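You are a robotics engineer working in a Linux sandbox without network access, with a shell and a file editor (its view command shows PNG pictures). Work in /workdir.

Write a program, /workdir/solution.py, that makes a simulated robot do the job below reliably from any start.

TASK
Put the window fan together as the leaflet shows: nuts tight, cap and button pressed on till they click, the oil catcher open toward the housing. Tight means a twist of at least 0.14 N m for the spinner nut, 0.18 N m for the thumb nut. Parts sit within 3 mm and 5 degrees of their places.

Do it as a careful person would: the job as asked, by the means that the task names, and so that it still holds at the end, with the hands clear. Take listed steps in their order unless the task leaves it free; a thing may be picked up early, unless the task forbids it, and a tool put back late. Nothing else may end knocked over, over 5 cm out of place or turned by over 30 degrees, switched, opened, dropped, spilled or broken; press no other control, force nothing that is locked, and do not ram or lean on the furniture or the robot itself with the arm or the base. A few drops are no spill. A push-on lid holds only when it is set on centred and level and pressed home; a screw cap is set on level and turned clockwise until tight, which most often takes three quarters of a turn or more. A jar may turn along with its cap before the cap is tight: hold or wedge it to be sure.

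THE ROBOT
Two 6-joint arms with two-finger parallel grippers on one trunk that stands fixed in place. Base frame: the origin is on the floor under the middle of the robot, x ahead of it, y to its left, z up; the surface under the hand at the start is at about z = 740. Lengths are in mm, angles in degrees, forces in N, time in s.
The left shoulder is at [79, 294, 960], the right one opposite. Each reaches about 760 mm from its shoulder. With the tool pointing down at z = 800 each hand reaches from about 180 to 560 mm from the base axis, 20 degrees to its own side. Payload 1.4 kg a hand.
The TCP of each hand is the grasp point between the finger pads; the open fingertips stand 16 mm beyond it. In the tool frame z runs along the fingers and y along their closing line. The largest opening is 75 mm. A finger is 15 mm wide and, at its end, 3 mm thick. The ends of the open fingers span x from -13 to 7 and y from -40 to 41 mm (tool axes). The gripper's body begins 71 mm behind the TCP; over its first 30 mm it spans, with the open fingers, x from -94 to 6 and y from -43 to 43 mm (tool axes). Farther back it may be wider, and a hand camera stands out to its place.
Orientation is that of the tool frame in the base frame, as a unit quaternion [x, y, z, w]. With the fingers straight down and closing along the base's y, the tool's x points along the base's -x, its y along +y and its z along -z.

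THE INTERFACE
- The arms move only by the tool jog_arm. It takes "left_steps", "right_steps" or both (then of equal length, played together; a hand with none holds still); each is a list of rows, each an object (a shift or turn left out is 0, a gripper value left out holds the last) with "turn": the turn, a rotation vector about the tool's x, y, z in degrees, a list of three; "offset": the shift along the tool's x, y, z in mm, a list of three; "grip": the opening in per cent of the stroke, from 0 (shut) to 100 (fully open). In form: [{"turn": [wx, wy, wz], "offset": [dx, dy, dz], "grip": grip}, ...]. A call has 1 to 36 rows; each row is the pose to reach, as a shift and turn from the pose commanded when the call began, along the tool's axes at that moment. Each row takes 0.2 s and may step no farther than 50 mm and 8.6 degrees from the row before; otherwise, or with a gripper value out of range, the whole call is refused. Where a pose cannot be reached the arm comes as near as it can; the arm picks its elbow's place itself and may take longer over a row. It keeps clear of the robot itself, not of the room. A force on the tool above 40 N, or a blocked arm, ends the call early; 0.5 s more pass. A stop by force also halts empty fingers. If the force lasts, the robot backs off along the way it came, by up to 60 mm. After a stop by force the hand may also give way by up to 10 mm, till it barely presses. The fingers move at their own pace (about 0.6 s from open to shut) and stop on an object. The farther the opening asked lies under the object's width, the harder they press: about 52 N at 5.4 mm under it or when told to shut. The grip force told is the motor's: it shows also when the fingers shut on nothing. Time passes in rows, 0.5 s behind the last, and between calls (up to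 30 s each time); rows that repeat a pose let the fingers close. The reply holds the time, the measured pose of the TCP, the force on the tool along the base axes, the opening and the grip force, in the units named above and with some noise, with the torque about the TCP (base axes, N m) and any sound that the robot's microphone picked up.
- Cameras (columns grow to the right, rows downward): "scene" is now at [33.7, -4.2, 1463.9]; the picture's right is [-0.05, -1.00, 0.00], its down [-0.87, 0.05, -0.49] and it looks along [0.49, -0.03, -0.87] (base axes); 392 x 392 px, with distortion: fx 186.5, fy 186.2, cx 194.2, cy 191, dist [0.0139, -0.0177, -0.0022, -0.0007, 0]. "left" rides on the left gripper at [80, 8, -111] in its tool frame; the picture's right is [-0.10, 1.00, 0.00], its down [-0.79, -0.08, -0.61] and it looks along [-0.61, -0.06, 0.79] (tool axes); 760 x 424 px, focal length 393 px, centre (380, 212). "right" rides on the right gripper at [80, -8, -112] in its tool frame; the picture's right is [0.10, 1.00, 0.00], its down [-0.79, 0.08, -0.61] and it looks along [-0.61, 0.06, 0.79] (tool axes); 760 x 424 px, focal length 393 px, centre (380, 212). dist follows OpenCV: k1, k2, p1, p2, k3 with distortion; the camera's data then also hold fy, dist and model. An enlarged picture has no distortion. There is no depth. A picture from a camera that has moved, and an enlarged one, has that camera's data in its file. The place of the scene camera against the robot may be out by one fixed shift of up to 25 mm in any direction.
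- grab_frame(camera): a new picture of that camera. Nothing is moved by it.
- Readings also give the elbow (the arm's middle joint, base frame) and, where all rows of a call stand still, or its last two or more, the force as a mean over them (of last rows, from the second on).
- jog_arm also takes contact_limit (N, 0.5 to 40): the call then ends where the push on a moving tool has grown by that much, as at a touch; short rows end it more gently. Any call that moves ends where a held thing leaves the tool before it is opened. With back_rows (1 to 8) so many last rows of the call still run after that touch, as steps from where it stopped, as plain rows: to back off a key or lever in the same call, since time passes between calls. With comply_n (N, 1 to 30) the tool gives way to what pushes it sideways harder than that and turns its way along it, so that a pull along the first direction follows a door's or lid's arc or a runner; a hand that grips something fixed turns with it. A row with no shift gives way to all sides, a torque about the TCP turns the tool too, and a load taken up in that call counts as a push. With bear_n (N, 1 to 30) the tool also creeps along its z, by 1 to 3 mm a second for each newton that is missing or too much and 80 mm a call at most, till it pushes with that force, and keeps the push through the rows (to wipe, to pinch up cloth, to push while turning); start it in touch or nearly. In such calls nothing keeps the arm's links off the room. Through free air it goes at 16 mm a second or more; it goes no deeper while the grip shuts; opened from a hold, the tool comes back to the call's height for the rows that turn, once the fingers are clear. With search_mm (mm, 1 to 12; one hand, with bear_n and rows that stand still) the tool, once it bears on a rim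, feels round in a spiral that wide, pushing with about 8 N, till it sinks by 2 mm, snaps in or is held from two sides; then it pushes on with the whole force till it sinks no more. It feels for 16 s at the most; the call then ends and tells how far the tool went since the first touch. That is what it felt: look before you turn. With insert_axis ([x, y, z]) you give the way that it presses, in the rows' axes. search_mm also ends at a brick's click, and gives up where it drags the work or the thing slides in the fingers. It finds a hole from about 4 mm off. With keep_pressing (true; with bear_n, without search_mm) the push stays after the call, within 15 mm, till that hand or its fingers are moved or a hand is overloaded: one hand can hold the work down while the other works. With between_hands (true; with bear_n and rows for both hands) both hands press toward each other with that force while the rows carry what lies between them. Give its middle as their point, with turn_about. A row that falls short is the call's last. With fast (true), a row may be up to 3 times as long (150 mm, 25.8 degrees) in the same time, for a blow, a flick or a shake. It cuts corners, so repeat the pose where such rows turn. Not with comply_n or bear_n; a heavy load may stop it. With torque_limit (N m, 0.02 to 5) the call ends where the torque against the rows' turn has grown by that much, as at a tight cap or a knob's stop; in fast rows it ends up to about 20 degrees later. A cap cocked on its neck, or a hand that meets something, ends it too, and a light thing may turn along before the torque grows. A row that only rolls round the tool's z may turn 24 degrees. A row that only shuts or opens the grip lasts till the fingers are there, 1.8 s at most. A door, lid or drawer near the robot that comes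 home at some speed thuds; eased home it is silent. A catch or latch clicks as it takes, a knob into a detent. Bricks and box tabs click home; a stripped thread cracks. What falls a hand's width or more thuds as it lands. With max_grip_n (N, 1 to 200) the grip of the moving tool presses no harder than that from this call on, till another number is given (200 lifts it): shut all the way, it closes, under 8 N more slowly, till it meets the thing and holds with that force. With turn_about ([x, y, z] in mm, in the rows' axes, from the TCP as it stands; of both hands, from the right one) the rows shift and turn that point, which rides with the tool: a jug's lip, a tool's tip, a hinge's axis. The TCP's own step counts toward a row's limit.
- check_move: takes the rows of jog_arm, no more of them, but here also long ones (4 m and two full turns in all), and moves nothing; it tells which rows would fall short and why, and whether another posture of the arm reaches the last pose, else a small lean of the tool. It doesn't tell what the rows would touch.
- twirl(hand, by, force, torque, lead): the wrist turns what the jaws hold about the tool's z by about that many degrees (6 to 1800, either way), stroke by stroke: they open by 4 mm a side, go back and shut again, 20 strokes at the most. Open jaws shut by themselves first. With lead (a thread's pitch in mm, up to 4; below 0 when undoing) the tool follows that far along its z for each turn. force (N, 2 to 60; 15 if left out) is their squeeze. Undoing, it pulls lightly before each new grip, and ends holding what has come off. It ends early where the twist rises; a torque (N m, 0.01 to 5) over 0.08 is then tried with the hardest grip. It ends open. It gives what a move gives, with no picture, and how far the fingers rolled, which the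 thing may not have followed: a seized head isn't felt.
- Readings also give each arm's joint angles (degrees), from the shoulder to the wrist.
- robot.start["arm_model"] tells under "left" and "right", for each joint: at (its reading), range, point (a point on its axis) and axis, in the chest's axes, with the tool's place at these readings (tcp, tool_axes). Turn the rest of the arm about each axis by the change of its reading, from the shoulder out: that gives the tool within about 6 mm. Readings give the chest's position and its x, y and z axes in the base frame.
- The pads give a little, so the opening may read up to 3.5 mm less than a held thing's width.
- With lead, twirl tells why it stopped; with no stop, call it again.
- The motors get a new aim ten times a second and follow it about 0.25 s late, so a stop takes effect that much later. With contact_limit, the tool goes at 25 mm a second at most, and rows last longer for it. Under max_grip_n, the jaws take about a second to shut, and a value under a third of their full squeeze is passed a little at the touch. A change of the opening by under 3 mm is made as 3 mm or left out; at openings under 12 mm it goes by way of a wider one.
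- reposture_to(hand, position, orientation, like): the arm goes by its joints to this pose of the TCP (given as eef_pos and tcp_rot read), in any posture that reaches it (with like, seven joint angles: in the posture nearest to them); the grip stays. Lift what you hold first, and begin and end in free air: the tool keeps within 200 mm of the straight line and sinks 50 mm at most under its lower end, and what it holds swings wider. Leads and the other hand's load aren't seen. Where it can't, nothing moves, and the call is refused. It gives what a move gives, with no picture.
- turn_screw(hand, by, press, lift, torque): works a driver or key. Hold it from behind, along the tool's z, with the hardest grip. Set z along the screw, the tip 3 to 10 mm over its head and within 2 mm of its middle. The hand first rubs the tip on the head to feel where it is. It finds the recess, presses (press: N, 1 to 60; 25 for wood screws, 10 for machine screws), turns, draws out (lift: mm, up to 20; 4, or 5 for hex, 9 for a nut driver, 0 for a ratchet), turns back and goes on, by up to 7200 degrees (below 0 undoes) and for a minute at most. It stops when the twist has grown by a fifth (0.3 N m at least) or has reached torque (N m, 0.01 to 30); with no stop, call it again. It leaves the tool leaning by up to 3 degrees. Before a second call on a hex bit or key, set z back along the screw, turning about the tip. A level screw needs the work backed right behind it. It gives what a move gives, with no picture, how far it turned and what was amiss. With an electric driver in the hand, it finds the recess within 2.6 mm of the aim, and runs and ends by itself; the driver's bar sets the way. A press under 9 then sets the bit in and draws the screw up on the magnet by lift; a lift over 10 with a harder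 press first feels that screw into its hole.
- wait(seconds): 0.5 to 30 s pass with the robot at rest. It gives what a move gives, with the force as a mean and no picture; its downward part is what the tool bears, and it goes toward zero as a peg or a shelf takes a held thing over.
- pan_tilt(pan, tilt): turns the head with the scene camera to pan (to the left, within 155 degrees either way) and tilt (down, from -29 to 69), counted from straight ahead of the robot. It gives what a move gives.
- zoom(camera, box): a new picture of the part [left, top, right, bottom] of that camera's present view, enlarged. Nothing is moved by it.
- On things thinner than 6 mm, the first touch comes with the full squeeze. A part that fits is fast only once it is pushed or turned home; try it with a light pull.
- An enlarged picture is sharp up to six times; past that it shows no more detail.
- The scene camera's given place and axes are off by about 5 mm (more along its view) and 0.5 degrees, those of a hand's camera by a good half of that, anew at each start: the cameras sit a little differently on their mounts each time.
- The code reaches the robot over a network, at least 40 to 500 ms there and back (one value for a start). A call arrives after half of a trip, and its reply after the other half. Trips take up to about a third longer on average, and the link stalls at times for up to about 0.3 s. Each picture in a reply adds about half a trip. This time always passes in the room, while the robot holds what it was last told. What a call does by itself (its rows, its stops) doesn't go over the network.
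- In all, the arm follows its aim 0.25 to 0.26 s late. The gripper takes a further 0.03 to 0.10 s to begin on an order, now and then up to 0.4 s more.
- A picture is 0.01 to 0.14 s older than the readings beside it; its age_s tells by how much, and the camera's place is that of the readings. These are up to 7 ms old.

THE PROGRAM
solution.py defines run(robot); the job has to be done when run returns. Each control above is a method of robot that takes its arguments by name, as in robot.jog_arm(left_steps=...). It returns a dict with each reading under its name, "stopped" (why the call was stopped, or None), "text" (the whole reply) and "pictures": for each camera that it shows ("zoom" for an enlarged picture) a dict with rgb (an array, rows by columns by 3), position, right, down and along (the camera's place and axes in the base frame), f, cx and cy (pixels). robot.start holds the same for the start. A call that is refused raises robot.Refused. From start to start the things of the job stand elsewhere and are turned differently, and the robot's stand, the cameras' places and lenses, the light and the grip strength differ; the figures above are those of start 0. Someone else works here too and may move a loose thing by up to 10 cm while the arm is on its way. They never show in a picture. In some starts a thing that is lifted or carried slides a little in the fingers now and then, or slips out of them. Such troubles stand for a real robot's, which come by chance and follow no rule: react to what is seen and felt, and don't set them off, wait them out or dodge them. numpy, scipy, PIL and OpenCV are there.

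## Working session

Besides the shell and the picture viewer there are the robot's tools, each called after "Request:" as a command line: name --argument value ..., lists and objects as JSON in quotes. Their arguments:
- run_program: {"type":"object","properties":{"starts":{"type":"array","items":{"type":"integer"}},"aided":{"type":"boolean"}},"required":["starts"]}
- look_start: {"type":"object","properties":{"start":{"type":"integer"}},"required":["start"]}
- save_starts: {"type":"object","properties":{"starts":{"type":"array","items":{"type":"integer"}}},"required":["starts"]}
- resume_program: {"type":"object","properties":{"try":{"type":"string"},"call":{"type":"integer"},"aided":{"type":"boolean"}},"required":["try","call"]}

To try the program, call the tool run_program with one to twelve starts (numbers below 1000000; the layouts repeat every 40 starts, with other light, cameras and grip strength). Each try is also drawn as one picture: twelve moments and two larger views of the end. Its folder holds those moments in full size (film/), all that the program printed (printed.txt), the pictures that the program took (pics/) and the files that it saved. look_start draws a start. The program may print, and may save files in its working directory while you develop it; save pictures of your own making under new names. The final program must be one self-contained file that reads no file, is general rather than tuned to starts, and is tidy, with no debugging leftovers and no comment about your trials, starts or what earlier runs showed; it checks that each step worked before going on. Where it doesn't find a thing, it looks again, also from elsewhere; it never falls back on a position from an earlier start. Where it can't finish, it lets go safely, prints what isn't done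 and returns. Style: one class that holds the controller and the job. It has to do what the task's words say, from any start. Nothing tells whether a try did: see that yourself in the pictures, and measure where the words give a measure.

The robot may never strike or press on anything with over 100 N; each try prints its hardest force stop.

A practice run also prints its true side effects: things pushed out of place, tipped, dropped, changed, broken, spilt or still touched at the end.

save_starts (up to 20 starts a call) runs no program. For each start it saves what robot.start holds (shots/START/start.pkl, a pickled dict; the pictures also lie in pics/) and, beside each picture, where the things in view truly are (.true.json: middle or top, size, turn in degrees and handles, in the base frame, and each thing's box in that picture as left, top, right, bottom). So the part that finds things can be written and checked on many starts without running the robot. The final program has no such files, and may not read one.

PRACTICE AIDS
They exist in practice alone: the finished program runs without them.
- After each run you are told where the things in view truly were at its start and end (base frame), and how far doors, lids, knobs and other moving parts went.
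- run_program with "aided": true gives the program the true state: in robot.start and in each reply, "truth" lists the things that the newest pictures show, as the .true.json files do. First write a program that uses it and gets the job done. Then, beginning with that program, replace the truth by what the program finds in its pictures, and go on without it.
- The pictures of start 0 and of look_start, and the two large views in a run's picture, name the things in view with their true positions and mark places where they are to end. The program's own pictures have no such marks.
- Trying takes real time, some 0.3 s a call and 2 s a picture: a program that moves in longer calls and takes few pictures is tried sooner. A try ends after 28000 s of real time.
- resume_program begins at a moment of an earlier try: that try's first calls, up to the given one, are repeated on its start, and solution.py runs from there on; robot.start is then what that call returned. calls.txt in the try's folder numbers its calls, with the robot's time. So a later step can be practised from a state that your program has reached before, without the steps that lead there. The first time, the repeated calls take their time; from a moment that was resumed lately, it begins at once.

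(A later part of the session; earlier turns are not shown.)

```bash
cd /workdir; wc src/*; cat tools/s.sh tools/l.sh
```

```text
   181    905   6619 src/a_geo.py
   159   1103   8241 src/b_shape.py
   206   1535  11831 src/c_things.py
   274   1810  14322 src/d_vision.py
   249   1627  13910 src/e_arm.py
   452   3279  29262 src/f_look.py
   122   1033   8769 src/g_plan.py
   391   2500  22242 src/h_work.py
   106    372   4397 src/i_job.py
  2140  14164 119593 total
#!/bin/bash
# s.sh run : short summary of each start
for d in /workdir/runs/$1_start*; do echo "== $(basename $d) $(grep DONE $d/dbg.txt | awk '{printf "%s ",$1}')"; grep -E 'TROUBLE|TEXT|Error|TIGHT|board|REFUSED|^[0-9]* found|line ' $d/dbg.txt | grep -v -E 'heard: (snap|click).\]|torque grew' | cut -c1-${2:-170} | head -${3:-14}; grep END $d/dbg.txt | sed -E 's#/-?[0-9]+( |$)# #g'; done
#!/bin/bash
# l.sh run start from to [all]
awk -v a=$3 -v b=$4 '$1+0>=a && $1+0<=b' /workdir/runs/$1_start$2/dbg.txt | if [ -z "$5" ]; then grep -v '^[0-9]*\.'; else cat; fi | cut -c1-170
```

```bash
cd /workdir; tools/l.sh 033 71 140 192 all | head -120
```

```text
140.   options 45/91:38,0.96 45/91:38,0.96 45/91:38,0.95
140.   free 37.84 38.35 [-0. 0.1 0.2 0. 0. -0. ]
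140 inspect thumb nut 0.96 [ 481. -233.1 752.6] tilt 45 dir 91 yaw 90.0
141.   settle [0.5 -0.2 1.6] [0.01 0.48 -0.5 0.51 -0.05 0.1 ]
142.   settle [-0.5 -0.2 0.8] [-0. 0.2 -0.17 -0.04 -0.05 -0.18]
143  gripped 25.40 [-0.2 0.2 -0.7 0. -0.1 0.2]
145 held thumb nut 0.74 [0.16 0.05 -1.38 -0.17 2. -0.02] 25.40
152 plan brass spacer 8.68 direct inf pick 3.25 place 1.45 False
152   way left [0. 0. 12.] 0 [6. 30. 120. 21. 2. -66.] [-53. 34. 114. 27. -2. 5.]
158.   options 0/-82:75,0.99 0/-88:72,0.99 0/-73:72,0.99
158.   free 74.84 74.93 [0. 0.1 -0.1 0.1 0. 0. ]
158 inspect brass spacer 0.99 [397.5 282.7 755.3] tilt 0 dir -82 yaw 149.7
159.   settle [-0.6 -1.1 -0.9] [0.01 0.2 -0.64 0.76 -0.34 0.01]
160.   settle [-0.5 -1.1 1.3] [0.01 0.19 0. -0.28 -0.33 0.01]
161  gripped 20.30 [1.5 0.5 -0.6 -0.1 0.4 -0. ]
163 held brass spacer 0.95 [0.17 0.12 0.23 -0.29 -0.18 0.15] 20.30
164 TEXT ['stopped in row 15 (left hand): the held thing left the tool; the commanded pose is now the measured one']
166 TROUBLE the arm was stopped on its way
180 watch 0.89 [454.4 -95.6 804.5] tilt 0 dir 172 yaw -89.8
180.   spot fan guard [630.61 -374.56] match 0.86 colour 0.47
180.   spot fan guard [417.5 608.5] match 0.21 colour 0.84
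180. found fan guard 0.52 [ 609.7 -361.4 780.7] tilt 1 dir 137 yaw 90.3
180.   spot grease ring [683.12 327.59] match 0.87 colour 0.64
180.   spot grease ring [696.5 334. ] match 0.86 colour 0.65
180. found grease ring 0.73 [665. 318.4 775.4] tilt 6 dir 61 yaw -3.5
180.   spot fan wheel [388.97 126.81] match 1.00 colour 0.51
180.   spot fan wheel [501.5 113.5] match 0.41 colour 0.10
180. found fan wheel 0.77 [384. 125.5 765.2] tilt 8 dir -172 yaw -0.1
180.   spot oil catcher [499.67 264.11] match 0.94 colour 0.72
180. found oil catcher 0.95 [486.8 256.8 775.3] tilt 89 dir 170 yaw 79.7
180.   spot guard cap [398.33 -502.94] match 1.00 colour 0.97
180. found guard cap 1.46 [ 397.6 -502. 756.4] tilt 0 dir 134 yaw 0.0
180.   spot spinner nut [352.96 -434.25] match 0.92 colour 0.86
180.   spot spinner nut [827. 512.5] match 0.46 colour 0.95
180.   spot spinner nut [860. 533.5] match 0.51 colour 0.97
180.   spot spinner nut [890. 551.5] match 0.53 colour 0.98
180. found spinner nut 1.09 [ 354. -435.6 752.7] tilt 0 dir 72 yaw 0.0
180.   spot thumb nut [380.47 -330.58] match 0.93 colour 0.77
180.   spot thumb nut [257. -29.] match 0.91 colour 0.74
180.   spot thumb nut [159.5 -495.5] match 0.34 colour 0.82
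180.   spot thumb nut [155. 490.] match 0.39 colour 0.52
180. found thumb nut 1.00 [ 382.4 -332.4 750.9] tilt 46 dir -176 yaw 179.2
180.   spot thumb nut [256.41 -32.96] match 0.90 colour 0.74
180.   spot thumb nut [159.5 -495.5] match 0.34 colour 0.82
180.   spot thumb nut [155. 490.] match 0.39 colour 0.52
180.   spot thumb nut [155. 325.] match 0.21 colour 0.82
180. found thumb nut 0.90 [258.3 -28.7 748.3] tilt 0 dir 32 yaw -0.0
180.   spot red washer [669.65 85.14] match 0.90 colour 0.83
180. found red washer 1.01 [665.1 84.4 760.4] tilt 0 dir 58 yaw -0.0
180.   spot speed button [477.21 -463.11] match 0.86 colour 0.67
180.   spot speed button [480.5 -467. ] match 0.85 colour 0.60
180.   spot speed button [366.5 -467. ] match 0.51 colour 0.61
180.   spot speed button [473. -143.] match 0.63 colour 0.21
180.   spot speed button [186.5 -392. ] match 0.45 colour 0.25
180. found speed button 0.74 [ 474. -459.8 760.3] tilt 0 dir 19 yaw 0.0
180.   spot brass spacer [364.58 152.58] match 0.00 colour 0.00
180.   spot brass spacer [371. 193.] match 0.50 colour 0.04
180.   spot brass spacer [512. 257.5] match 0.15 colour 0.12
180.   spot brass spacer [518. 287.5] match 0.31 colour 0.12
180.   spot brass spacer [498.5 -699.5] match 0.66 colour 0.06
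180 found brass spacer 0.00 NONE
180 look left 11.61 [-31. -22. 143. 33. -2. -2.]
183.   options 97/-150:4,0.14 89/-127:2,0.16 91/53:2,0.15
183.   spot brass spacer [423.51 78.61] match 0.14 colour 0.00
183.   options 0/-160:4,0.44 89/-176:1,0.45 92/3:1,0.44
183.   spot brass spacer [477.5 244. ] match 0.44 colour 0.09
183.   options 91/-111:21,0.59 89/69:21,0.53 0/11:15,0.41
183.   spot brass spacer [368. 196.] match 0.59 colour 0.19
183.   options 0/0:0,0.00 90/0:0,0.00 90/30:0,0.00
183.   spot brass spacer [546.5 239.5] match 0.00 colour 0.09
183.   options 88/-179:12,0.27 92/1:12,0.24 82/146:8,0.18
183.   spot brass spacer [554. 275.5] match 0.27 colour 0.08
183 found brass spacer 0.00 NONE
183 look left 4.03 [-34. 44. 71. 34. -12. 22.]
186.   options 0/0:0,0.00 90/0:0,0.00 90/30:0,0.00
186.   spot brass spacer [272.5 141.64] match 0.00 colour 0.00
186.   options 0/-154:24,0.77 94/-24:24,0.67 94/159:22,0.65
186.   spot brass spacer [770. -41.] match 0.77 colour 0.06
186.   options 90/-33:40,0.75 98/10:27,0.66 0/8:23,0.65
186.   spot brass spacer [738.5 -209. ] match 0.75 colour 0.01
186.   options 91/-63:-0,0.25 90/118:-1,0.18 0/-111:-0,0.14
186.   spot brass spacer [471.5 -327.5] match 0.25 colour 0.01
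186 found brass spacer 0.00 NONE
186 look right 3.71 [5. 49. 59. 57. -11. -35.]
191.   options 0/0:0,0.00 90/0:0,0.00 90/30:0,0.00
191.   spot brass spacer [265.32 377.41] match 0.00 colour 0.00
191.   options 87/-123:8,0.17 93/123:9,0.16 93/57:8,0.15
191.   spot brass spacer [482. 358.] match 0.17 colour 0.11
191.   options 0/0:0,0.00 90/0:0,0.00 90/30:0,0.00
191.   spot brass spacer [492.5 392.5] match 0.00 colour 0.08
191.   options 0/0:0,0.00 0/0:0,0.00 90/0:0,0.00
191.   spot brass spacer [483.5 323.5] match 0.00 colour 0.12
191.   options 90/0:43,0.83 89/180:20,0.73 0/-53:17,0.50
191.   spot brass spacer [480.5 254.5] match 0.83 colour 0.08
191 found brass spacer 0.00 NONE
191 TROUBLE it isn't to be seen
```

```bash
cd /workdir && cat src/e_arm.py
```

```text
# ---------------------------------------------------------------- the controller and the job

PARKED = np.array([60.0, -12.0, 92.0, 82.0, 0.0, 0.0])
ON_TABLE, FAN_PLAY = (30, 30, 0.01, 0.01, 0.01, 5), (1.2, 1.2, 1.2, 0.2, 0.2, 0.6)
NO_LOAD, BEARING = np.zeros(6), np.array([0, 0, -1.5, 0, 0, 0])
FULL_LEAD = FRICTION_LAG + BACKLASH
HOVER = 35  # mm over a grasp, from where the hand looks at the part
SEATED = 3.5  # mm that a fitted part may seem to lie over its seat
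CAUGHT = 12  # mm beside its goal from which a hand is taken to be held back
ATTEMPTS = 6  # troubles after which a step is given up
TIGHTER = 0.25  # N m beyond what the task asks, as the joints' friction blurs the torque
AIMS = ((0, 0, 0), (0, 0, 0), (0, 2.5, 0), (0, -2.5, 0), (2, 0, 0), (-2, 0, 0), (0, 5, 0), (0, -5, 0))  # about a seat
JIGGLES = (1.2, 2.0, 3.0, 3.5, 4.0, 4.5)  # N
SIGHTING_NOISE = np.array([0.6, 0.6, 0.5, 0.1, 0.1, 0.12])


def require(condition, trouble):
    if not condition:
        raise RuntimeError(trouble)


def push(force, twist=0.0):
    """A load: a force (N) and a torque about the upright (N m)."""
    return np.r_[force, twist * UP]


class FanAssembly:
    """Finds the parts, calibrates the arms on the housing and puts the fan together."""

    def __init__(self, robot):
        self.robot = robot
        self.arms = [Record(hand=hand, errors=USUAL_ERRORS.copy(), sightings=[], links=np.zeros(6), lead=np.zeros(6),
                            bias=np.zeros(6), strain=np.zeros(6), mishaps=[], aim_known=True, held=None, grasp=None)
                     for hand in SIDE]
        self.clicks, self.fan_lost = 0, False
        self.read(robot.start)
        for arm in self.arms:
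            arm.aim, arm.planned, arm.first = arm.reading, arm.links, arm.links
        self.housing, self.parts, self.boards = fan_housing(), fan_parts(), []
        trunk = add_solid(new_shape(), np.concatenate([corners((-200, -430, 700), (x, 430, z))
                                                       for x, z in ((180, 870), (168, 888))]))
        self.fixtures = [Record(pose=np.eye(4), shape=add_solid(trunk, corners((-200, -60, 875), (60, 60, 1500))))]
        self.scene = self.overview = self.chart = None
        self.head_turns = itertools.cycle(((0, 60), (0, 50), (15, 60), (-15, 60), (0, 68)))

    # ------------------------------------------------------------ talking to the robot

    def call(self, control, **arguments):
        try:
            reply = getattr(self.robot, control)(**arguments)
        except self.robot.Refused as refusal:
            raise RuntimeError(f"the robot refused a call ({refusal})") from refusal
        self.read(reply)
        return reply

    def read(self, reply):
        self.clicks += bool(re.search(r"heard:.*(snap|click)", reply["text"]))
        for arm in self.arms:
            if arm.hand + "_eef_pos" in reply:
                arm.reading = pose(reply[arm.hand + "_eef_pos"],
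                                   Rotation.from_quat(reply[arm.hand + "_tcp_rot"]).as_matrix())
                arm.joints = arm_joints(arm.hand, arm.reading)[0]
                arm.links = np.clip(arm.links, arm.joints - BACKLASH, arm.joints + BACKLASH)
                arm.opening, arm.posture = reply[arm.hand + "_grip_width"], list(reply[arm.hand + "_joint angles"])
                arm.tool, arm.twist = self.tool_at(arm, arm.links), reply[arm.hand + "_wrist_torque"][2]
                if arm.held:
                    arm.held.pose = arm.tool @ arm.grasp

    # ------------------------------------------------------------ moving

    @staticmethod
    def tool_at(arm, links):
        return true_tool(arm.hand, links + sag(arm.hand, links), arm.errors)

    @staticmethod
    def reach(arm, tools):
        """The joint angles for true tool poses, sag aside, and how many degrees they keep from their limits."""
        joints, spare = arm_joints(arm.hand, inverse(base_error(arm.hand, arm.errors)) @ tools)
        joints = joints - arm.errors[:6]
        return joints, np.minimum(spare + 3, np.minimum(joints - JOINT_LOW, JOINT_HIGH - joints).min(-1))

    def links_for(self, arm, tool, elbow=38):
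        """The links' angles for a tool pose. A stretched arm sways, so the elbow stays bent and the tool leans out."""
        joints = self.reach(arm, tool)[0]
        links = joints - sag(arm.hand, joints)
        if links[2] < elbow:
            links += (elbow - links[2]) * np.array([0, -0.5, 1, -0.5, 0, 0])
            miss = carry(tool, PAD_POINT) - carry(self.tool_at(arm, links), PAD_POINT)
            rates = np.radians(1000 * self.levers(arm, links)[[0, 1, 3], :3])
            links[[0, 1, 3]] += np.linalg.lstsq(rates.T, miss * 20 / max(20, np.linalg.norm(miss)), rcond=0.05)[0]
        return np.clip(links, JOINT_LOW + 1 - arm.errors[:6].clip(max=0), JOINT_HIGH - 1 - arm.errors[:6].clip(0))

    def rest(self, arm):
        """Has the arm aim at where it stands: after a stop, the pose that it was last told isn't known."""
        arm.aim, arm.planned = arm.reading, arm.links
        arm.lead, arm.bias, arm.strain = np.zeros((3, 6))
        try:
            self.call("reposture_to", hand=arm.hand, position=arm.aim[:3, 3].tolist(), like=arm.posture,
                      orientation=Rotation.from_matrix(arm.aim[:3, :3]).as_quat().tolist())
            arm.aim_known = True
        except RuntimeError:
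            arm.aim_known = False

    def drive(self, arm, commands, opening=None, **options):
        """Commands one set of joint angles after another; tells whether they were played without a stop by twist."""
        poses, stride = [arm.aim], 2 if "fast" in options else 1
        for joints in commands:
            last, T = poses[-1], arm_frames(arm.hand, np.clip(joints, JOINT_LOW + (0, 0, 11, 0, 0, 0), JOINT_HIGH))[-1]
            step = to_six(inverse(last) @ T)
            count = 1 + int(max(np.linalg.norm(step[:3]) / 45, np.linalg.norm(step[3:]) / 6.5) / stride)
            poses += [between(last, T, (k + 1) / count) for k in range(count)]
        for batch in np.array_split(poses[1:], 1 + (len(poses) - 2) * stride // 24):
            steps = [to_six(inverse(arm.aim) @ T) for T in batch]
            rows = [{"offset": step[:3].tolist(), "turn": step[3:].tolist()} for step in steps]
            if opening is not None:
                rows[0]["grip"] = float(np.clip(100 * opening / STROKE, 0, 100))
            reply = self.call("jog_arm", **{arm.hand + "_steps": rows}, **options)
            arm.aim = arm.aim @ from_six(steps[-1])
            if "robot's body" in reply["text"]:
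                self.fixtures[0].pose = shift(6, 0, 4) @ self.fixtures[0].pose
            if reply["stopped"] or "out of reach" in reply["text"]:
                for each in self.arms:
                    self.rest(each)
                require("torque_limit" in options and reply["stopped"], "the arm was stopped on its way")
                return False
        if not arm.aim_known:
            self.rest(arm)
        return True

    @staticmethod
    def levers(arm, links):
        frames = arm_frames(arm.hand, links + arm.errors[:6])
        return jacobian(frames, carry(frames[-1], PAD_POINT))

    def strains(self, arm, links):
        """Turns a load that the fingertips put on something into how far the joints' aims must run ahead."""
        return SERVO_GIVE[:, None] * self.levers(arm, links)

    def follow(self, arm, path, load=NO_LOAD, opening=None, **options):
        """Leads the links along a path, ahead of their friction, and ends with a load on what the tool touches."""
        strain, commands = self.strains(arm, path[-1]) @ (load + push(UP * (arm.held.weight if arm.held else 0))), []
        for links, part in zip(path, np.linspace(0, 1, len(path) + 1)[1:]):
            arm.lead = np.clip(arm.lead + 5 * (links - arm.planned), -FULL_LEAD, FULL_LEAD)
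            arm.planned = links
            commands.append(links + arm.lead + arm.bias + arm.strain + part * (strain - arm.strain))
        moved = np.ptp([arm.links, *path], axis=0) > 0.8
        arm.links, arm.strain = np.where(moved, path[-1] - 30 * arm.lead, arm.links), strain
        return self.drive(arm, commands + commands[-1:], opening, **options)

    def move(self, arm, goal, load=NO_LOAD, pace=8.0, opening=None):
        """Takes the tool along a straight line, by `pace` mm a row."""
        start = self.tool_at(arm, arm.planned)
        step = to_six(inverse(start) @ goal)
        count = 2 + int(max(np.linalg.norm(step[:3]) / pace, np.linalg.norm(step[3:]) / 5.5))
        self.follow(arm, [self.links_for(arm, between(start, goal, (k + 1) / count)) for k in range(count)],
                    load, opening)

    def trim(self, arm):
        """Shifts the aims of the joints against what they fell short by, for the tool's further way down."""
        miss = arm.planned - arm.links
        idle = np.abs(self.links_for(arm, shift(z=-4) @ arm.tool) - arm.links) < np.abs(miss)
        turn_back = idle & (miss * arm.lead < 0) & (np.abs(miss) > 0.12)
        arm.lead = np.where(turn_back, np.sign(miss) * FULL_LEAD, arm.lead)
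        arm.bias = (arm.bias + 0.6 * miss * ~turn_back).clip(-3, 3)

    def settle(self, arm, goal, across, upright, points=PAD_POINT):
        """Takes the tool to a pose in free air, till some points that ride on it are no farther off than so many mm."""
        for _ in range(5):
            miss = carry(arm.tool, points) - carry(goal, points)
            if np.linalg.norm(miss / (across, across, upright), axis=-1).max() < 1:
                return
            self.move(arm, goal, pace=5)
            if np.linalg.norm((carry(arm.tool, PAD_POINT) - carry(goal, PAD_POINT))[:2]) > CAUGHT:
                self.fan_lost = True
                raise RuntimeError("the hand has caught on something")
            self.trim(arm)
            D("  settle", (carry(arm.tool, PAD_POINT) - carry(goal, PAD_POINT)).round(1), arm.planned - arm.links, level=2)  #D
        require(np.linalg.norm(carry(arm.tool, PAD_POINT) - carry(goal, PAD_POINT)) < upright + 6,
                "the hand doesn't get to its place")

    def relax(self, arm):
        """Takes the load off whatever the hand touches."""
        arm.lead, arm.bias = np.zeros((2, 6))
        arm.planned = arm.links
        self.follow(arm, [arm.links])

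    def grip(self, arm, opening, squeeze=200):
        self.drive(arm, [arm.planned + arm.lead + arm.bias + arm.strain] * 3, opening, max_grip_n=squeeze)

    def obstacles(self, *without):
        things = [self.housing, *self.boards, *self.parts, *self.fixtures]
        return [thing for thing in things if thing.pose is not None and not any(thing is other for other in without)]

    @staticmethod
    def balls(arm):
        if not arm.held:
            return gripper_balls(arm.opening)
        points = carry(arm.grasp, arm.held.body[::1 + len(arm.held.body) // 160 | 1])
        return np.r_[gripper_balls(arm.opening), np.c_[points, np.ones(len(points))]]

    def ways_up(self, arm, tool):
        """Ever higher ways off a tool pose, as the links' angles at their corners; far out, they draw the arm in."""
        inward = (arm_base(arm.hand) - tool[:3, 3]) * (1, 1, 0)
        pull = unit(inward) * np.clip(np.linalg.norm(inward) - 400, 0, 130)
        for offsets in ([], [30 * UP], [70 * UP], [40 * UP, 80 * UP + pull], [120 * UP], [70 * UP, 120 * UP + pull],
                        [90 * UP, 180 * UP + pull]):
            yield [self.links_for(arm, pose(offset) @ tool, 38 if offset[2] < 75 else 45) for offset in offsets]

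    def route(self, arm, goal):
        """A path to a far pose that rises at either end as much as the things on the way ask for."""
        start, things, balls = self.tool_at(arm, arm.planned), self.obstacles(arm.held), self.balls(arm)
        gaps = clearance(np.array([start, goal]), balls, things, 30) - 3
        ups, downs, best = list(self.ways_up(arm, start)), list(self.ways_up(arm, goal)), (-np.inf, None)
        for up, down in sorted(itertools.product(range(len(ups)), repeat=2), key=sum):
            stops = [arm.planned, *ups[up], *downs[down][::-1], self.links_for(arm, goal)]
            path = np.concatenate([np.linspace(p, q, 2 + int(np.abs((q - p) / (2.5, 2.5, 3, 4, 4, 5)).max()))[1:]
                                   for p, q in zip(stops, stops[1:])])
            bend = sag(arm.hand, path.mean(0))
            tools = np.array([true_tool(arm.hand, links + bend, arm.errors) for links in path])
            apart = np.linalg.norm(tools[:, None, :2, 3] - (start[:2, 3], goal[:2, 3]), axis=2)
            spare = (clearance(tools, balls, things, 26) - (gaps + 0.3 * apart).min(1).clip(max=25)).min()
            if spare > best[0] + 1:
                best = spare, path
            if spare > -1:
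                break
        if best[0] < -2: D("TIGHT travel", best[0], gaps)  #D
        return best[1]

    def travel(self, arm, goal, opening=None):
        """Takes the tool to a far pose; the fingers move halfway, where they are clear of all things."""
        arm.bias, path = np.zeros(6), self.route(arm, goal)
        if opening is not None and abs(opening - arm.opening) > 3 and len(path) > 1:
            self.follow(arm, path[:len(path) // 2])
            path = path[len(path) // 2:]
        self.follow(arm, path, opening=opening)
        if path[-5:, 2].min() < 43:
            self.call("wait", seconds=1.5)

    def park(self, *arms):
        for arm in arms or self.arms:
            parked = PARKED * (SIDE[arm.hand], 1, 1, 1, 1, 1)
            if np.abs(arm.planned - parked).max() > 3:
                self.travel(arm, self.tool_at(arm, parked))

    def go_alone(self, arm, goal, opening):
        """Takes the other arm out of the way, and this one to a far pose."""
        self.park(*(other for other in self.arms if other is not arm))
        self.travel(arm, goal, opening)
```

```bash
cd /workdir && cat src/h_work.py src/i_job.py
```

```text
    # ------------------------------------------------------------ bringing things within reach

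    def shove(self, arm, way, length, force):
        """Moves the tool against a drag, which it takes to be `force` at first; gives how far it got."""
        start, done, load = self.tool_at(arm, arm.planned), 0.0, push(force * way)
        with contextlib.suppress(RuntimeError):
            for _ in range(int(length / 10) + 6):
                self.move(arm, pose(way * min(done + 20, length)) @ start, load, 5)
                done = way @ (carry(arm.tool, PAD_POINT) - carry(start, PAD_POINT))
                D("  shove", done, load[:3], arm.links - arm.planned, G.r[arm.hand + "_contact_force"], level=2)  #D
                if done > length - 3:
                    break
                lags = self.strains(arm, arm.links)[:, :2] / FRICTION_LAG[:, None]
                load[:2] += 0.8 * np.linalg.lstsq(lags, (arm.planned - arm.links) / FRICTION_LAG, rcond=None)[0]
                load[:2] *= 20 / max(20, np.linalg.norm(load[:2]))
        self.move(arm, pose(way * done) @ start)
        return done

    def easiest(self, tools, move, opening):
        """Of some tool poses that are to be shifted by `move`: the cost, the arm and the pose of the easiest."""
        ends = pose(move + 30 * unit(move)) @ tools
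        costs = np.array([self.awkwardness(arm, tools, opening, self.obstacles(), 40)
                          + 0.3 * self.awkwardness(arm, ends, opening, self.fixtures, 40) for arm in self.arms])
        arm, tool = np.unravel_index(costs.argmin(), costs.shape)
        return costs.min(), self.arms[arm], tools[tool]

    def draw_housing(self):
        """Draws the housing to where all its seats are in reach, by its shaft or the near wall of its bore."""
        for _ in range(5):
            middle = self.housing.pose[:3, 3]
            move = np.array([410 + 60 * self.housing.pose[0, 1], self.fixtures[1].pose[1, 3], middle[2]]) - middle
            if np.abs(move / (14, 30, 1)).max() < 1:
                return
            way = unit(move)
            leans = np.array([tool_down(*angles) for angles in grid(range(-30, 31, 10), range(0, 55, 5))])
            hooks = np.concatenate([pose(middle + way * out + 40 * UP) @ leans for out in (35, 45, 55)])
            hooks = hooks[clearance(hooks, gripper_balls(SHUT), [self.housing]) > 3]
            pinches = pose(middle + 66 * UP) @ leans
            for length, holds in itertools.product(np.linalg.norm(move) * np.array([1, 0.7, 0.4]),
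                                                   (hooks, pinches) if way[0] < -0.8 and len(hooks) else (pinches,)):
                cost, arm, hold = self.easiest(holds, way * length, 22)
                if np.isfinite(cost):
                    break
            require(np.isfinite(cost), "the housing is out of reach")
            slack = free_run(hold, way, self.housing)
            D("hook", arm.hand, cost, self.reach(arm, hold)[0].round(), slack, length)  #D
            self.go_alone(arm, shift(z=40) @ hold, 22)
            require(self.sees_housing(arm), "the housing isn't where it was")
            self.move(arm, hold)
            self.grip(arm, SHUT)
            self.move(arm, pose(way * slack) @ hold, pace=4)
            moved = pose(way * self.shove(arm, way, length, 8.0))
            self.set_housing(moved @ self.housing.pose)
            self.move(arm, moved @ hold)
            self.grip(arm, 22)
            self.move(arm, shift(z=50) @ moved @ hold)
            self.park()
            self.watch_housing(40)
            self.survey()

    def push_board(self, board, badness):
        """Pushes a board by its edge with the shut fingers, in the way that leaves it in the least bad pose."""
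        rim = np.array([(*point[:2], 8, 0) for point, _, length, _ in board_pushes() if length == 20])
        tips = np.array([tool_down(yaw, tilt) @ pose(-PAD_POINT)
                         for yaw, tilt in grid(range(-120, 121, 15), range(0, 50, 10))])
        for point, way, length, move in sorted(board_pushes(), key=lambda p: badness(board.pose @ p[3]) + 0.05 * p[2]):
            out = board.pose[:3, np.abs(point[:2] / BOARD_HALF).argmax()]
            point, way = carry(board.pose, point), board.pose[:3, :3] @ way
            if clearance((board.pose @ move)[None], rim, [self.housing, *self.fixtures]) > 4:
                tools = pose(point - 22 * way + 9.5 * UP) @ tips[np.abs(tips[:, :3, 1] @ out) > 0.85]
                cost, arm, tool = self.easiest(tools, way * length, SHUT)
                if cost < 8:
                    break
        else:
            raise RuntimeError("the board can't be pushed")
        D("push", arm.hand, point, way, length, cost, self.reach(arm, tool)[0].round(), to_six(move)[[0, 1, 5]])  #D
        self.go_alone(arm, shift(z=30) @ tool, SHUT)
        self.settle(arm, tool, 4, 1.5)
        self.move(arm, pose(way * free_run(tool, way, board)) @ tool, pace=4)
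        done = self.shove(arm, way, length, 2.0)
        board.pose = between(board.pose, board.pose @ move, done / length)
        self.move(arm, pose(way * done + 3 * UP) @ tool)
        self.move(arm, shift(z=40) @ arm.tool)
        self.park()
        board.pose = self.seek_flat(board, 175, 45)[1].pose
        D("board", to_six(inverse(board.home) @ board.pose)[[0, 1, 5]])  #D

    @staticmethod
    def astray(board, T):
        """How far a board is out of place, as a share of what is allowed."""
        move = to_six(inverse(board.home) @ T)
        return max(np.linalg.norm(move[:2]) / 50, abs(move[5]) / 30)

    def bring_in_reach(self, part):
        """Pushes a board nearer if a part lies too far out on it; tells whether it did."""
        base = min(map(arm_base, SIDE), key=lambda base: np.linalg.norm(base - part.pose[:3, 3]))
        distance = np.linalg.norm((part.pose[:3, 3] - base)[:2])
        for board in self.boards:
            place = carry(inverse(board.pose), part.pose[:3, 3])
            on_it = (np.abs(place[:2]) < BOARD_HALF + 10).all()
            if on_it and distance > 620 and self.station(part, part.pose).cost.min() > 5.5:
                inward = unit((base - part.pose[:3, 3]) * (1, 1, 0))
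                steps = (step for step in range(10, 70, 10)
                         if self.station(part, pose(step * inward) @ part.pose).cost.min() < 4.6)
                wanted = distance - next(steps, 60)
                self.push_board(board, lambda T: max(np.linalg.norm((carry(T, place) - base)[:2]), wanted)
                                + 8 * self.astray(board, T) ** 4)
                self.survey()
                return True
        return False

    def make_room(self):
        """Takes a small part that lies close by the housing to a free spot; tells whether none did."""
        for part in self.parts[1:]:
            if part.pose is not None and not part.band:
                above = shift(*carry(part.pose, part.middle)[:2], TABLE + 45)
                if clearance(above[None], np.zeros((1, 4)), [self.housing], 45) < min(part.radius + 25, 44):
                    plan = self.pick(part)
                    self.put_down(plan.arm, plan.end)
                    return False
        return True

    def put_boards_back(self):
        """Pushes a board back that is too far from its place; tells whether none was."""
        for board in self.boards:
            if self.astray(board, board.pose) > 0.88:
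                self.push_board(board, lambda T: max(self.astray(board, T), 0.5))
                return False
        return True

    # ------------------------------------------------------------ handling

    def approach(self, part):
        """Brings a hand over a part and looks, till what it sees suits its plan; gives that plan."""
        for play in (8, 10, 14, 18):
            if not part.sure and (part.turns == SQUARE or part.doubts or self.station(part, part.pose).cost.min() > 7):
                self.inspect(self.look_at(part, (190, 260, 340)), part)
            plan = self.plan(part)
            arm, tool = plan.arm, part.pose @ plan.grasp
            self.go_alone(arm, pose(HOVER * way_off(tool)) @ tool, part.width + 14)
            self.trim(arm)
            self.inspect(arm, part)
            change = to_six(inverse(tool) @ part.pose @ plan.grasp)
            room = clearance((part.pose @ plan.grasp)[None], gripper_balls(part.width + 12), self.obstacles(part))
            if np.linalg.norm(change[:3]) < 15 and np.linalg.norm(change[3:]) < play and room > -1.5 and part.sure:
                return plan
        raise RuntimeError("it isn't clear how it lies")

    def pick(self, part):
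        """Takes a part up; gives the plan for carrying it."""
        plan = self.approach(part)
        arm, tool = plan.arm, part.pose @ plan.grasp
        self.settle(arm, pose(16 * way_off(tool)) @ tool, 2.5, 6)
        self.settle(arm, tool, 2.2, 1.8)
        self.grip(arm, 0)
        D(" gripped", arm.opening, to_six(inverse(tool) @ arm.tool).round(1))  #D
        arm.held, arm.taken_at, arm.grasp = part, tool, inverse(arm.tool) @ part.pose
        arm.grasp[1, 3] -= carry(arm.grasp @ plan.grasp, PAD_POINT)[1]
        require(self.holds(arm), "the fingers missed it")
        for force in (0, 2, 4):
            self.move(arm, shift(z=25) @ tool, push(force * UP), 5)
            if self.height(arm, tool) < 10:
                D("  LIFT", force, self.height(arm, tool))  #D
                self.jiggle(arm, 1.5)
            if self.height(arm, tool) >= 10:
                require(self.holds(arm), "it slipped out of the fingers")
                self.measure_grasp(arm)
                return plan
        raise RuntimeError("it doesn't come up")

    @staticmethod
    def holds(arm):
        return max(arm.held.width - 5, 0.6) < arm.opening < arm.held.width + 3

    def let_go(self, arm, rise=35):
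        """Opens the fingers a little and draws them off upward."""
        part, tool = arm.held, arm.tool
        self.relax(arm)
        arm.held = None
        self.grip(arm, part.width + 9)
        self.move(arm, pose(rise * way_off(tool)) @ tool, pace=6)

    def put_down(self, arm, tool):
        self.travel(arm, shift(z=20) @ tool)
        self.move(arm, shift(z=-3) @ tool, pace=4)
        self.let_go(arm)

    @staticmethod
    def height(arm, goal):
        return (carry(arm.tool, PAD_POINT) - carry(goal, PAD_POINT))[2]

    @staticmethod
    def aside(arm, goal):
        """How far the held part is beside where the tool's goal would have it."""
        return np.linalg.norm((arm.held.pose - goal @ arm.grasp)[:2, 3])

    def jiggle(self, arm, force):
        """Tugs what the tool holds to and fro, one way after another."""
        aim, strains = arm.planned + arm.bias + arm.strain, self.strains(arm, arm.links)
        twist = 0.07 * force * (arm.held.turns != ROUND)
        tugs = [push(force * turn(z=a)[:3, 0], twist * way)
                for a, way in zip((0, 180, 300, 120, 240, 60), (1, -1, -1, 1, 1, -1))]
        self.drive(arm, [aim + strains @ tug for tug in (*tugs, NO_LOAD) for _ in range(2)])

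    def lower(self, arm, goal, floor):
        """Lowers a held part to `floor` mm over its seat, jiggling where it catches; tells whether it got there."""
        mouth, clicks, jiggles = arm.held.engage, self.clicks, 0
        aim = height = self.height(arm, goal)
        while height > floor and self.clicks == clicks:
            aim = max(aim - (5 if height > mouth - 3 else 12), min(floor - 3, aim - 2))
            self.move(arm, shift(z=aim) @ goal, pace=3)
            before, height = height, self.height(arm, goal)
            D("  lower", aim, height, to_six(inverse(goal @ arm.grasp) @ arm.held.pose).round(1), TRUEZ(arm.held))  #D
            while height > max(floor, aim + (5 if height < mouth + 1.5 else 9), before - 1):
                near_enough = height < max(floor + 3.5, mouth / 4 if jiggles > 3 else 0)
                if jiggles and near_enough and not arm.held.fastening:
                    return True
                patience = 6 if height < mouth - 2.5 else 3 if self.aside(arm, goal) < 2 else 1
                if jiggles >= patience or not self.holds(arm):
                    return False
                aim = height - 5.5
                self.move(arm, shift(z=aim) @ goal)
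                self.jiggle(arm, JIGGLES[jiggles])
                before, height, jiggles = height, self.height(arm, goal), jiggles + 1
                D("  jiggle", height, to_six(inverse(goal @ arm.grasp) @ arm.held.pose).round(1), TRUEZ(arm.held))  #D
        return not arm.held.fastening or self.fasten_lightly(arm, goal)

    def fasten_lightly(self, arm, goal):
        """Presses a held cap on its pin or sets a held nut on its thread; tells whether it is on, not beside."""
        if self.aside(arm, goal) < 3.7 and arm.held.fastening == "click":
            self.press(arm, (8, 16))
        elif self.aside(arm, goal) < 3.7:
            self.move(arm, goal, pace=3)
            self.jiggle(arm, 1.2)
        D("  on", self.height(arm, goal), self.aside(arm, goal), TRUEZ(arm.held))  #D
        return self.clicks or self.aside(arm, goal) < 3.7

    def aim_at_seat(self, arm, goal):
        """Looks at the held part and the fan; gives the tool's pose for the part at home."""
        part = arm.held
        require(self.holds(arm), "it slipped out of the fingers")
        held, seat = self.sight_fan(arm, part, self.held_guesses(arm))
        self.fan_lost = seat is None
        require(not self.fan_lost, "the fan isn't where it was")
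        if held.match > 0.55:
            part.pose, arm.grasp = held.pose, inverse(arm.tool) @ held.pose
        else:
            require(self.measure_grasp(arm), "it has shifted in the fingers")
        if part.turns == EARED and not held.hides_fan: self.seat_from_above(part)  #D
        if part.band and held.hides_fan:
            seat = self.seat_from_above(part)
        return like(part, seat, goal @ arm.grasp) @ inverse(arm.grasp)

    def set_on(self, arm, tool):
        """Sets the held part on its seat or, if it is to be fastened, as far on as it goes freely."""
        part = arm.held
        mouth = {EARED: np.c_[STUDS, (37, 37)], SQUARE: part.body, ROUND: np.zeros((1, 3))}[part.turns]
        goal = like(part, self.housing.pose @ part.seat, tool @ arm.grasp) @ inverse(arm.grasp)
        off_the_wall = -12 * (part.turns == SQUARE) * (goal @ arm.grasp)[:3, 2]
        self.travel(arm, pose(off_the_wall + (part.engage + 20) * UP) @ goal)
        self.trim(arm)
        goal = self.aim_at_seat(arm, goal)
        for offset in carry(turn(z=heading(goal[:3, 1])), AIMS):
            self.settle(arm, shift(z=part.engage + 9) @ goal, 2.5, 5, carry(arm.grasp, mouth))
            goal = pose(offset) @ self.aim_at_seat(arm, goal)
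            self.settle(arm, shift(z=part.engage + 3) @ goal, 1.0, 2.5, carry(arm.grasp, mouth))
            room = clearance(shifts(on_axis(*range(8))) @ goal, gripper_balls(part.width), self.obstacles(part))
            if self.lower(arm, goal, part.engage - 3 if part.fastening else 1.2 + np.argmax(room > 0)):
                self.let_go(arm, 25)
                return
        raise RuntimeError("it doesn't go on")

    def sight_seated(self, arm, part):
        """Looks at a part on the fan; gives how high it sits over its seat (infinite if off it), and that seat."""
        home = like(part, self.housing.pose @ part.seat, part.pose)
        found, seat = self.sight_fan(arm, part, [guess(part.shape, T, (2, 2, 4, 2, 2, 2), pose(carry(T, part.middle)))
                                                 for T in (part.pose, *(shifts(on_axis(0, 3, 6)) @ home))])
        if seat is None or found.match < 0.5:
            return np.inf, None
        off = carry(found.pose, part.middle) - carry(seat, part.middle)
        if part.turns == ROUND and not part.band:
            sight = unit(found.pose[:3, 3] - (arm.tool @ true_mount(arm.hand, arm.errors))[:3, 3])
            off -= sight * (off[:2] @ sight[:2]) / (sight[:2] @ sight[:2] + 0.2)
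        turned = np.linalg.norm(to_six(inverse(like(part, seat, found.pose)) @ found.pose)[3:])
        D(" gap", off.round(1), turned, TRUEZ(part))  #D
        if np.linalg.norm(off[:2]) > 4 or turned > 9:
            return np.inf, seat
        part.pose = shift(z=off[2]) @ home
        return off[2], seat

    def check_seat(self, arm, part, allowed):
        """Sees that a part sits within `allowed` mm over its seat, if need be from elsewhere; gives gap and seat."""
        looks = [shift(z=10) @ about(part.pose[:3, 3], turn(z=swerve)) @ arm.tool for swerve in (35, -35)]
        sights = [self.sight_seated(arm, part)]
        for look, cost in zip(looks, self.awkwardness(arm, np.array(looks), arm.opening, self.obstacles(), 0)):
            if sights[-1][0] >= allowed and np.isfinite(cost):
                self.travel(arm, look)
                sights.append(self.sight_seated(arm, part))
        if all(seat is None for _, seat in sights):
            self.park()
            self.trace_housing()
            part.pose = like(part, self.housing.pose @ part.seat, part.pose)
            sights.append(self.sight_seated(self.look_at(part, (170, 220, 280)), part))
            if sights[-1][1] is None:
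                part.placed, self.fan_lost = False, True
                self.forget(part)
        require(sights[-1][0] < allowed, "it doesn't sit on its seat")
        return sights[-1]

    # ------------------------------------------------------------ fastening

    def press(self, arm, forces):
        """Bears down where the tool stands, ever harder, till something clicks."""
        tool = arm.tool
        for force in forces:
            if not self.clicks:
                links = self.links_for(arm, shift(z=self.height(arm, tool) - 2) @ tool)
                self.follow(arm, [links] * 4, push(-force * UP))
                D("  press", force, to_six(inverse(tool) @ arm.tool).round(1), G.r[arm.hand + "_contact_force"])  #D

    def press_home(self, part):
        """Presses on a part with the shut fingers till it clicks."""
        top = carry(part.pose, 2 * part.middle)
        tools = np.array([pose(top + 8 * UP) @ tool_down(yaw, tilt) @ shift(-1, 0, -16)
                          for yaw, tilt in grid(range(-180, 180, 20), range(0, 35, 5))])
        cost, arm, tool = self.easiest(tools, -UP, SHUT)
        require(np.isfinite(cost), "no hand can press it")
        self.go_alone(arm, shift(z=15) @ tool, SHUT)
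        self.settle(arm, tool, 1.5, 4)
        self.move(arm, shift(z=-12) @ tool, pace=3)
        self.press(arm, (12, 18, 23, 27, 31))
        self.move(arm, shift(z=-8) @ tool)
        self.move(arm, shift(z=15) @ tool)
        self.grip(arm, part.width + 14)
        require(self.clicks, "it doesn't click")
        return arm

    def twist(self, arm, axis):
        """The clockwise torque on a nut: the lesser of what the wrist tells and of what the joints' trailing shows."""
        rates = self.links_for(arm, about(axis, turn(z=-1)) @ arm.tool) - self.links_for(arm, arm.tool)
        return min((arm.planned - arm.links) / SERVO_GIVE @ rates, arm.twist)

    def screw_home(self, part):
        """Spins a nut down with a light grip, stroke by stroke, and tightens it with a firm one."""
        arm, stroke = self.stroke_for(part)
        axis, middle, turned = (self.housing.pose @ part.seat)[:3, 3], len(stroke) // 2 - 1, 0
        D("stroke", arm.hand, len(stroke), angle(stroke[0][:3, 2], -UP))  #D
        above = shift(z=28) @ stroke[middle]
        self.go_alone(arm, above, part.width + 12)
        gap, seat = self.check_seat(arm, part, part.engage)
        require(np.linalg.norm((self.housing.pose @ part.seat)[:3, 3] - axis) < 3, "the fan isn't where it was")
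        if not np.allclose(arm.planned, self.links_for(arm, above)):
            self.go_alone(arm, above, part.width + 12)
        stroke, axis, gap, at = pose(seat[:3, 3] - axis) @ stroke, seat[:3, 3], np.clip(gap, 0, 7), middle
        for _ in range(1 + 400 // len(stroke)):
            rise = shift(z=max(gap - turned / 320, 0))
            self.regrip(arm, part, rise @ stroke[at::-1], 15)
            at, snug, arm.bias, arm.strain = 0, False, np.zeros(6), self.strains(arm, arm.links) @ BEARING
            for batch in np.array_split(range(1, len(stroke)), 1 + len(stroke) // 13):
                path = [self.links_for(arm, rise @ stroke[k]) for k in batch]
                free = self.follow(arm, path, BEARING, fast=True, torque_limit=0.2)
                at = np.argmin([angle(T[:3, 0], arm.tool[:3, 0]) for T in stroke])
                D("  spin", turned + 10 * at, free, self.twist(arm, axis), G.r[arm.hand + "_wrist_torque"][2], self.height(arm, stroke[at]), TRUEZ(part), level=2)  #D
                snug = not free or self.twist(arm, axis) > 0.17
                if snug:
                    break
            turned += 10 * at
            if snug:
                self.regrip(arm, part, rise @ stroke[np.linspace(at, middle, abs(at - middle) + 1, dtype=int)], 200)
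                start, at = arm.tool, middle + 2
                for degrees in range(2, 22, 2):
                    self.move(arm, about(axis, turn(z=-degrees)) @ start)
                    D("  tighten", degrees, self.twist(arm, axis), G.r[arm.hand + "_wrist_torque"][2], TRUEZ(part))  #D
                    if degrees > 4 and self.twist(arm, axis) > part.fastening + TIGHTER:
                        arm.held, arm.grasp = part, inverse(arm.tool) @ self.housing.pose @ part.seat
                        self.let_go(arm, 25)
                        return arm
        raise RuntimeError("it doesn't get tight")

    def regrip(self, arm, part, tools, squeeze):
        """Lets go of a nut, goes round it by some poses and takes it again."""
        arm.strain = np.zeros(6)
        self.grip(arm, part.width + 10)
        if abs(self.height(arm, tools[0])) > 3:
            self.move(arm, tools[0])
        self.follow(arm, [self.links_for(arm, T) for T in tools], fast=True)
        self.trim(arm)
        self.settle(arm, tools[-1], 3.5, 3)
        self.grip(arm, 0, squeeze)
        require(abs(arm.opening - part.width) < 4, "the fingers missed it")

    # ------------------------------------------------------------ the job

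    def get_ready(self):
        """Finds everything, calibrates the arms and draws the housing within reach."""
        if not self.boards:
            pan, tilt = next(self.head_turns)
            self.call("pan_tilt", pan=pan, tilt=tilt)
            picture = self.call("grab_frame", camera="scene")["pictures"]["scene"]
            self.scene = guess(None, given_pose(picture), (0.01, 0.01, 15, 0.6, 0.6, 0.01))
            self.park()
            for arm in self.arms:
                self.calibrate_mount(arm)
        self.survey()
        for arm in self.arms:
            self.calibrate_arm(arm, 5)
        self.draw_housing()
        for arm in self.arms[::-1]:
            self.calibrate_arm(arm, 8)
        return True

    def advance(self, part):
        """Takes a part one step nearer to being fitted; tells whether it is."""
        if self.fan_lost:
            self.survey()
            self.fan_lost = False
            if not self.parts[0].placed:
                self.draw_housing()
        if not part.placed:
            if part.pose is None:
                self.search(part)
            if self.bring_in_reach(part):
                return False
            plan = self.pick(part)
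            arm, self.clicks = plan.arm, 0
            if not plan.seated:
                self.put_down(arm, plan.end)
                return False
            self.watch_housing()
            self.set_on(arm, plan.end)
            self.check_seat(arm, part, part.engage if part.fastening else SEATED)
            part.placed = True
        if part.fastening and not (part.fastening == "click" and self.clicks):
            self.check_seat(self.press_home(part) if part.fastening == "click" else self.screw_home(part), part, SEATED)
        part.pose = self.housing.pose @ part.seat
        return True

    def back_off(self):
        """Notes where the trouble came, puts back what a hand still holds and frees both hands."""
        for arm in self.arms:
            arm.mishaps.append(arm.tool)
            part = arm.held
            with contextlib.suppress(RuntimeError):
                if part and self.holds(arm):
                    carried = arm.tool[2, 3] > arm.taken_at[2, 3] + 5
                    self.move(arm, shift(z=20 + part.engage * carried) @ arm.tool, pace=5)
                    self.put_down(arm, arm.taken_at)
            if arm.held:
                arm.held = None
                self.forget(part)
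            with contextlib.suppress(RuntimeError):
                if arm.tool[2, 3] < TABLE + 170:
                    self.relax(arm)
                    self.grip(arm, arm.opening + 9)
                    self.move(arm, shift(z=50) @ arm.tool)

    def persist(self, step, *arguments):
        """Repeats a step till it tells that it is done, backing off after each trouble."""
        troubles = ["it takes too many moves"]
        for arm in self.arms:
            arm.mishaps.clear()
        for _ in range(2 * ATTEMPTS):
            try:
                if step(*arguments):
                    return
            except Exception as trouble:
                troubles.append(str(trouble))
                D("TROUBLE", trouble if type(trouble) is RuntimeError else _tb.format_exc())  #D
                self.back_off()
                if len(troubles) > ATTEMPTS:
                    break
        raise RuntimeError(troubles[-1])

    def assemble(self):
        try:
            self.persist(self.get_ready)
            with contextlib.suppress(RuntimeError):
                self.persist(self.make_room)
            for part in self.parts:
                self.persist(self.advance, part)
                part.done = True
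                D("DONE", part.name, TRUEZ(part), "t", G.t)  #D
            print("The fan is put together.")
        except RuntimeError as trouble:
            left = ", ".join(part.name for part in self.parts if not part.done)
            print(f"Not done: {left}. With the first of these, {trouble}.")
        try:
            self.persist(self.put_boards_back)
        except RuntimeError as trouble:
            print(f"Not done: pushing a board back to its place; {trouble}.")
        for arm in self.arms * 2:
            with contextlib.suppress(RuntimeError):
                self.park(arm)


def run(robot):
    FanAssembly(robot).assemble()
```

```bash
cd /workdir; ls runs/033_start71 | head -20; ls runs/033_start71 | wc -l; sed -n 160,170p runs/033_start71/calls.txt | cut -c1-250; cat runs/033_start71/printed.txt | cut -c1-300 | tail -30; ls runs/033_start71/pics | tail -80 | tr '\n' ' '
```

```text
calls.txt
dbg.txt
film
film.png
log.pkl
o0017_flat.jpg
o0018_flat.jpg
o0019_flat.jpg
o0020_flat.jpg
o0023_cal.jpg
o0025_cal.jpg
o0028_cal.jpg
o0030_cal.jpg
o0032_cal.jpg
o0035_flat.jpg
o0038_cal.jpg
o0040_cal.jpg
o0044_cal.jpg
o0047_cal.jpg
o0050_cal.jpg
54
160 349.0 s jog_arm
161 350.2 s jog_arm
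162 352.4 s jog_arm
163 352.4 s zoom
164 356.2 s jog_arm
165 356.9 s reposture_to
166 357.7 s reposture_to
167 358.6 s jog_arm
168 360.0 s jog_arm
169 362.4 s jog_arm
170 366.8 s jog_arm
Not done: brass spacer, grease ring, fan wheel, red washer, spinner nut, fan guard, thumb nut, thumb nut, guard cap, oil catcher, speed button. With the first of these, it isn't where it was.
264_zoom.json 264_zoom.png 265_zoom.json 265_zoom.png 266_zoom.json 266_zoom.png 269_left.json 269_left.png 272_left.json 272_left.png 278_right.json 278_right.png 284_scene.json 284_scene.png 285_zoom.json 285_zoom.png 286_zoom.json 286_zoom.png 287_zoom.json 287_zoom.png 288_zoom.json 288_zoom.png 289_zoom.json 289_zoom.png 290_zoom.json 290_zoom.png 291_zoom.json 291_zoom.png 292_zoom.json 292_zoom.png 295_zoom.json 295_zoom.png 296_zoom.json 296_zoom.png 303_scene.json 303_scene.png 304_zoom.json 304_zoom.png 305_zoom.json 305_zoom.png 306_zoom.json 306_zoom.png 307_zoom.json 307_zoom.png 308_zoom.json 308_zoom.png 309_zoom.json 309_zoom.png 310_zoom.json 310_zoom.png 311_zoom.json 311_zoom.png 330_zoom.json 330_zoom.png 331_scene.json 331_scene.png 332_zoom.json 332_zoom.png 333_zoom.json 333_zoom.png 334_zoom.json 334_zoom.png 335_zoom.json 335_zoom.png 336_zoom.json 336_zoom.png 337_zoom.json 337_zoom.png 338_zoom.json 338_zoom.png 339_zoom.json 339_zoom.png 342_zoom.json 342_zoom.png 343_zoom.json 343_zoom.png 361_zoom.json 361_zoom.png 362_zoom.json 362_zoom.png 
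```

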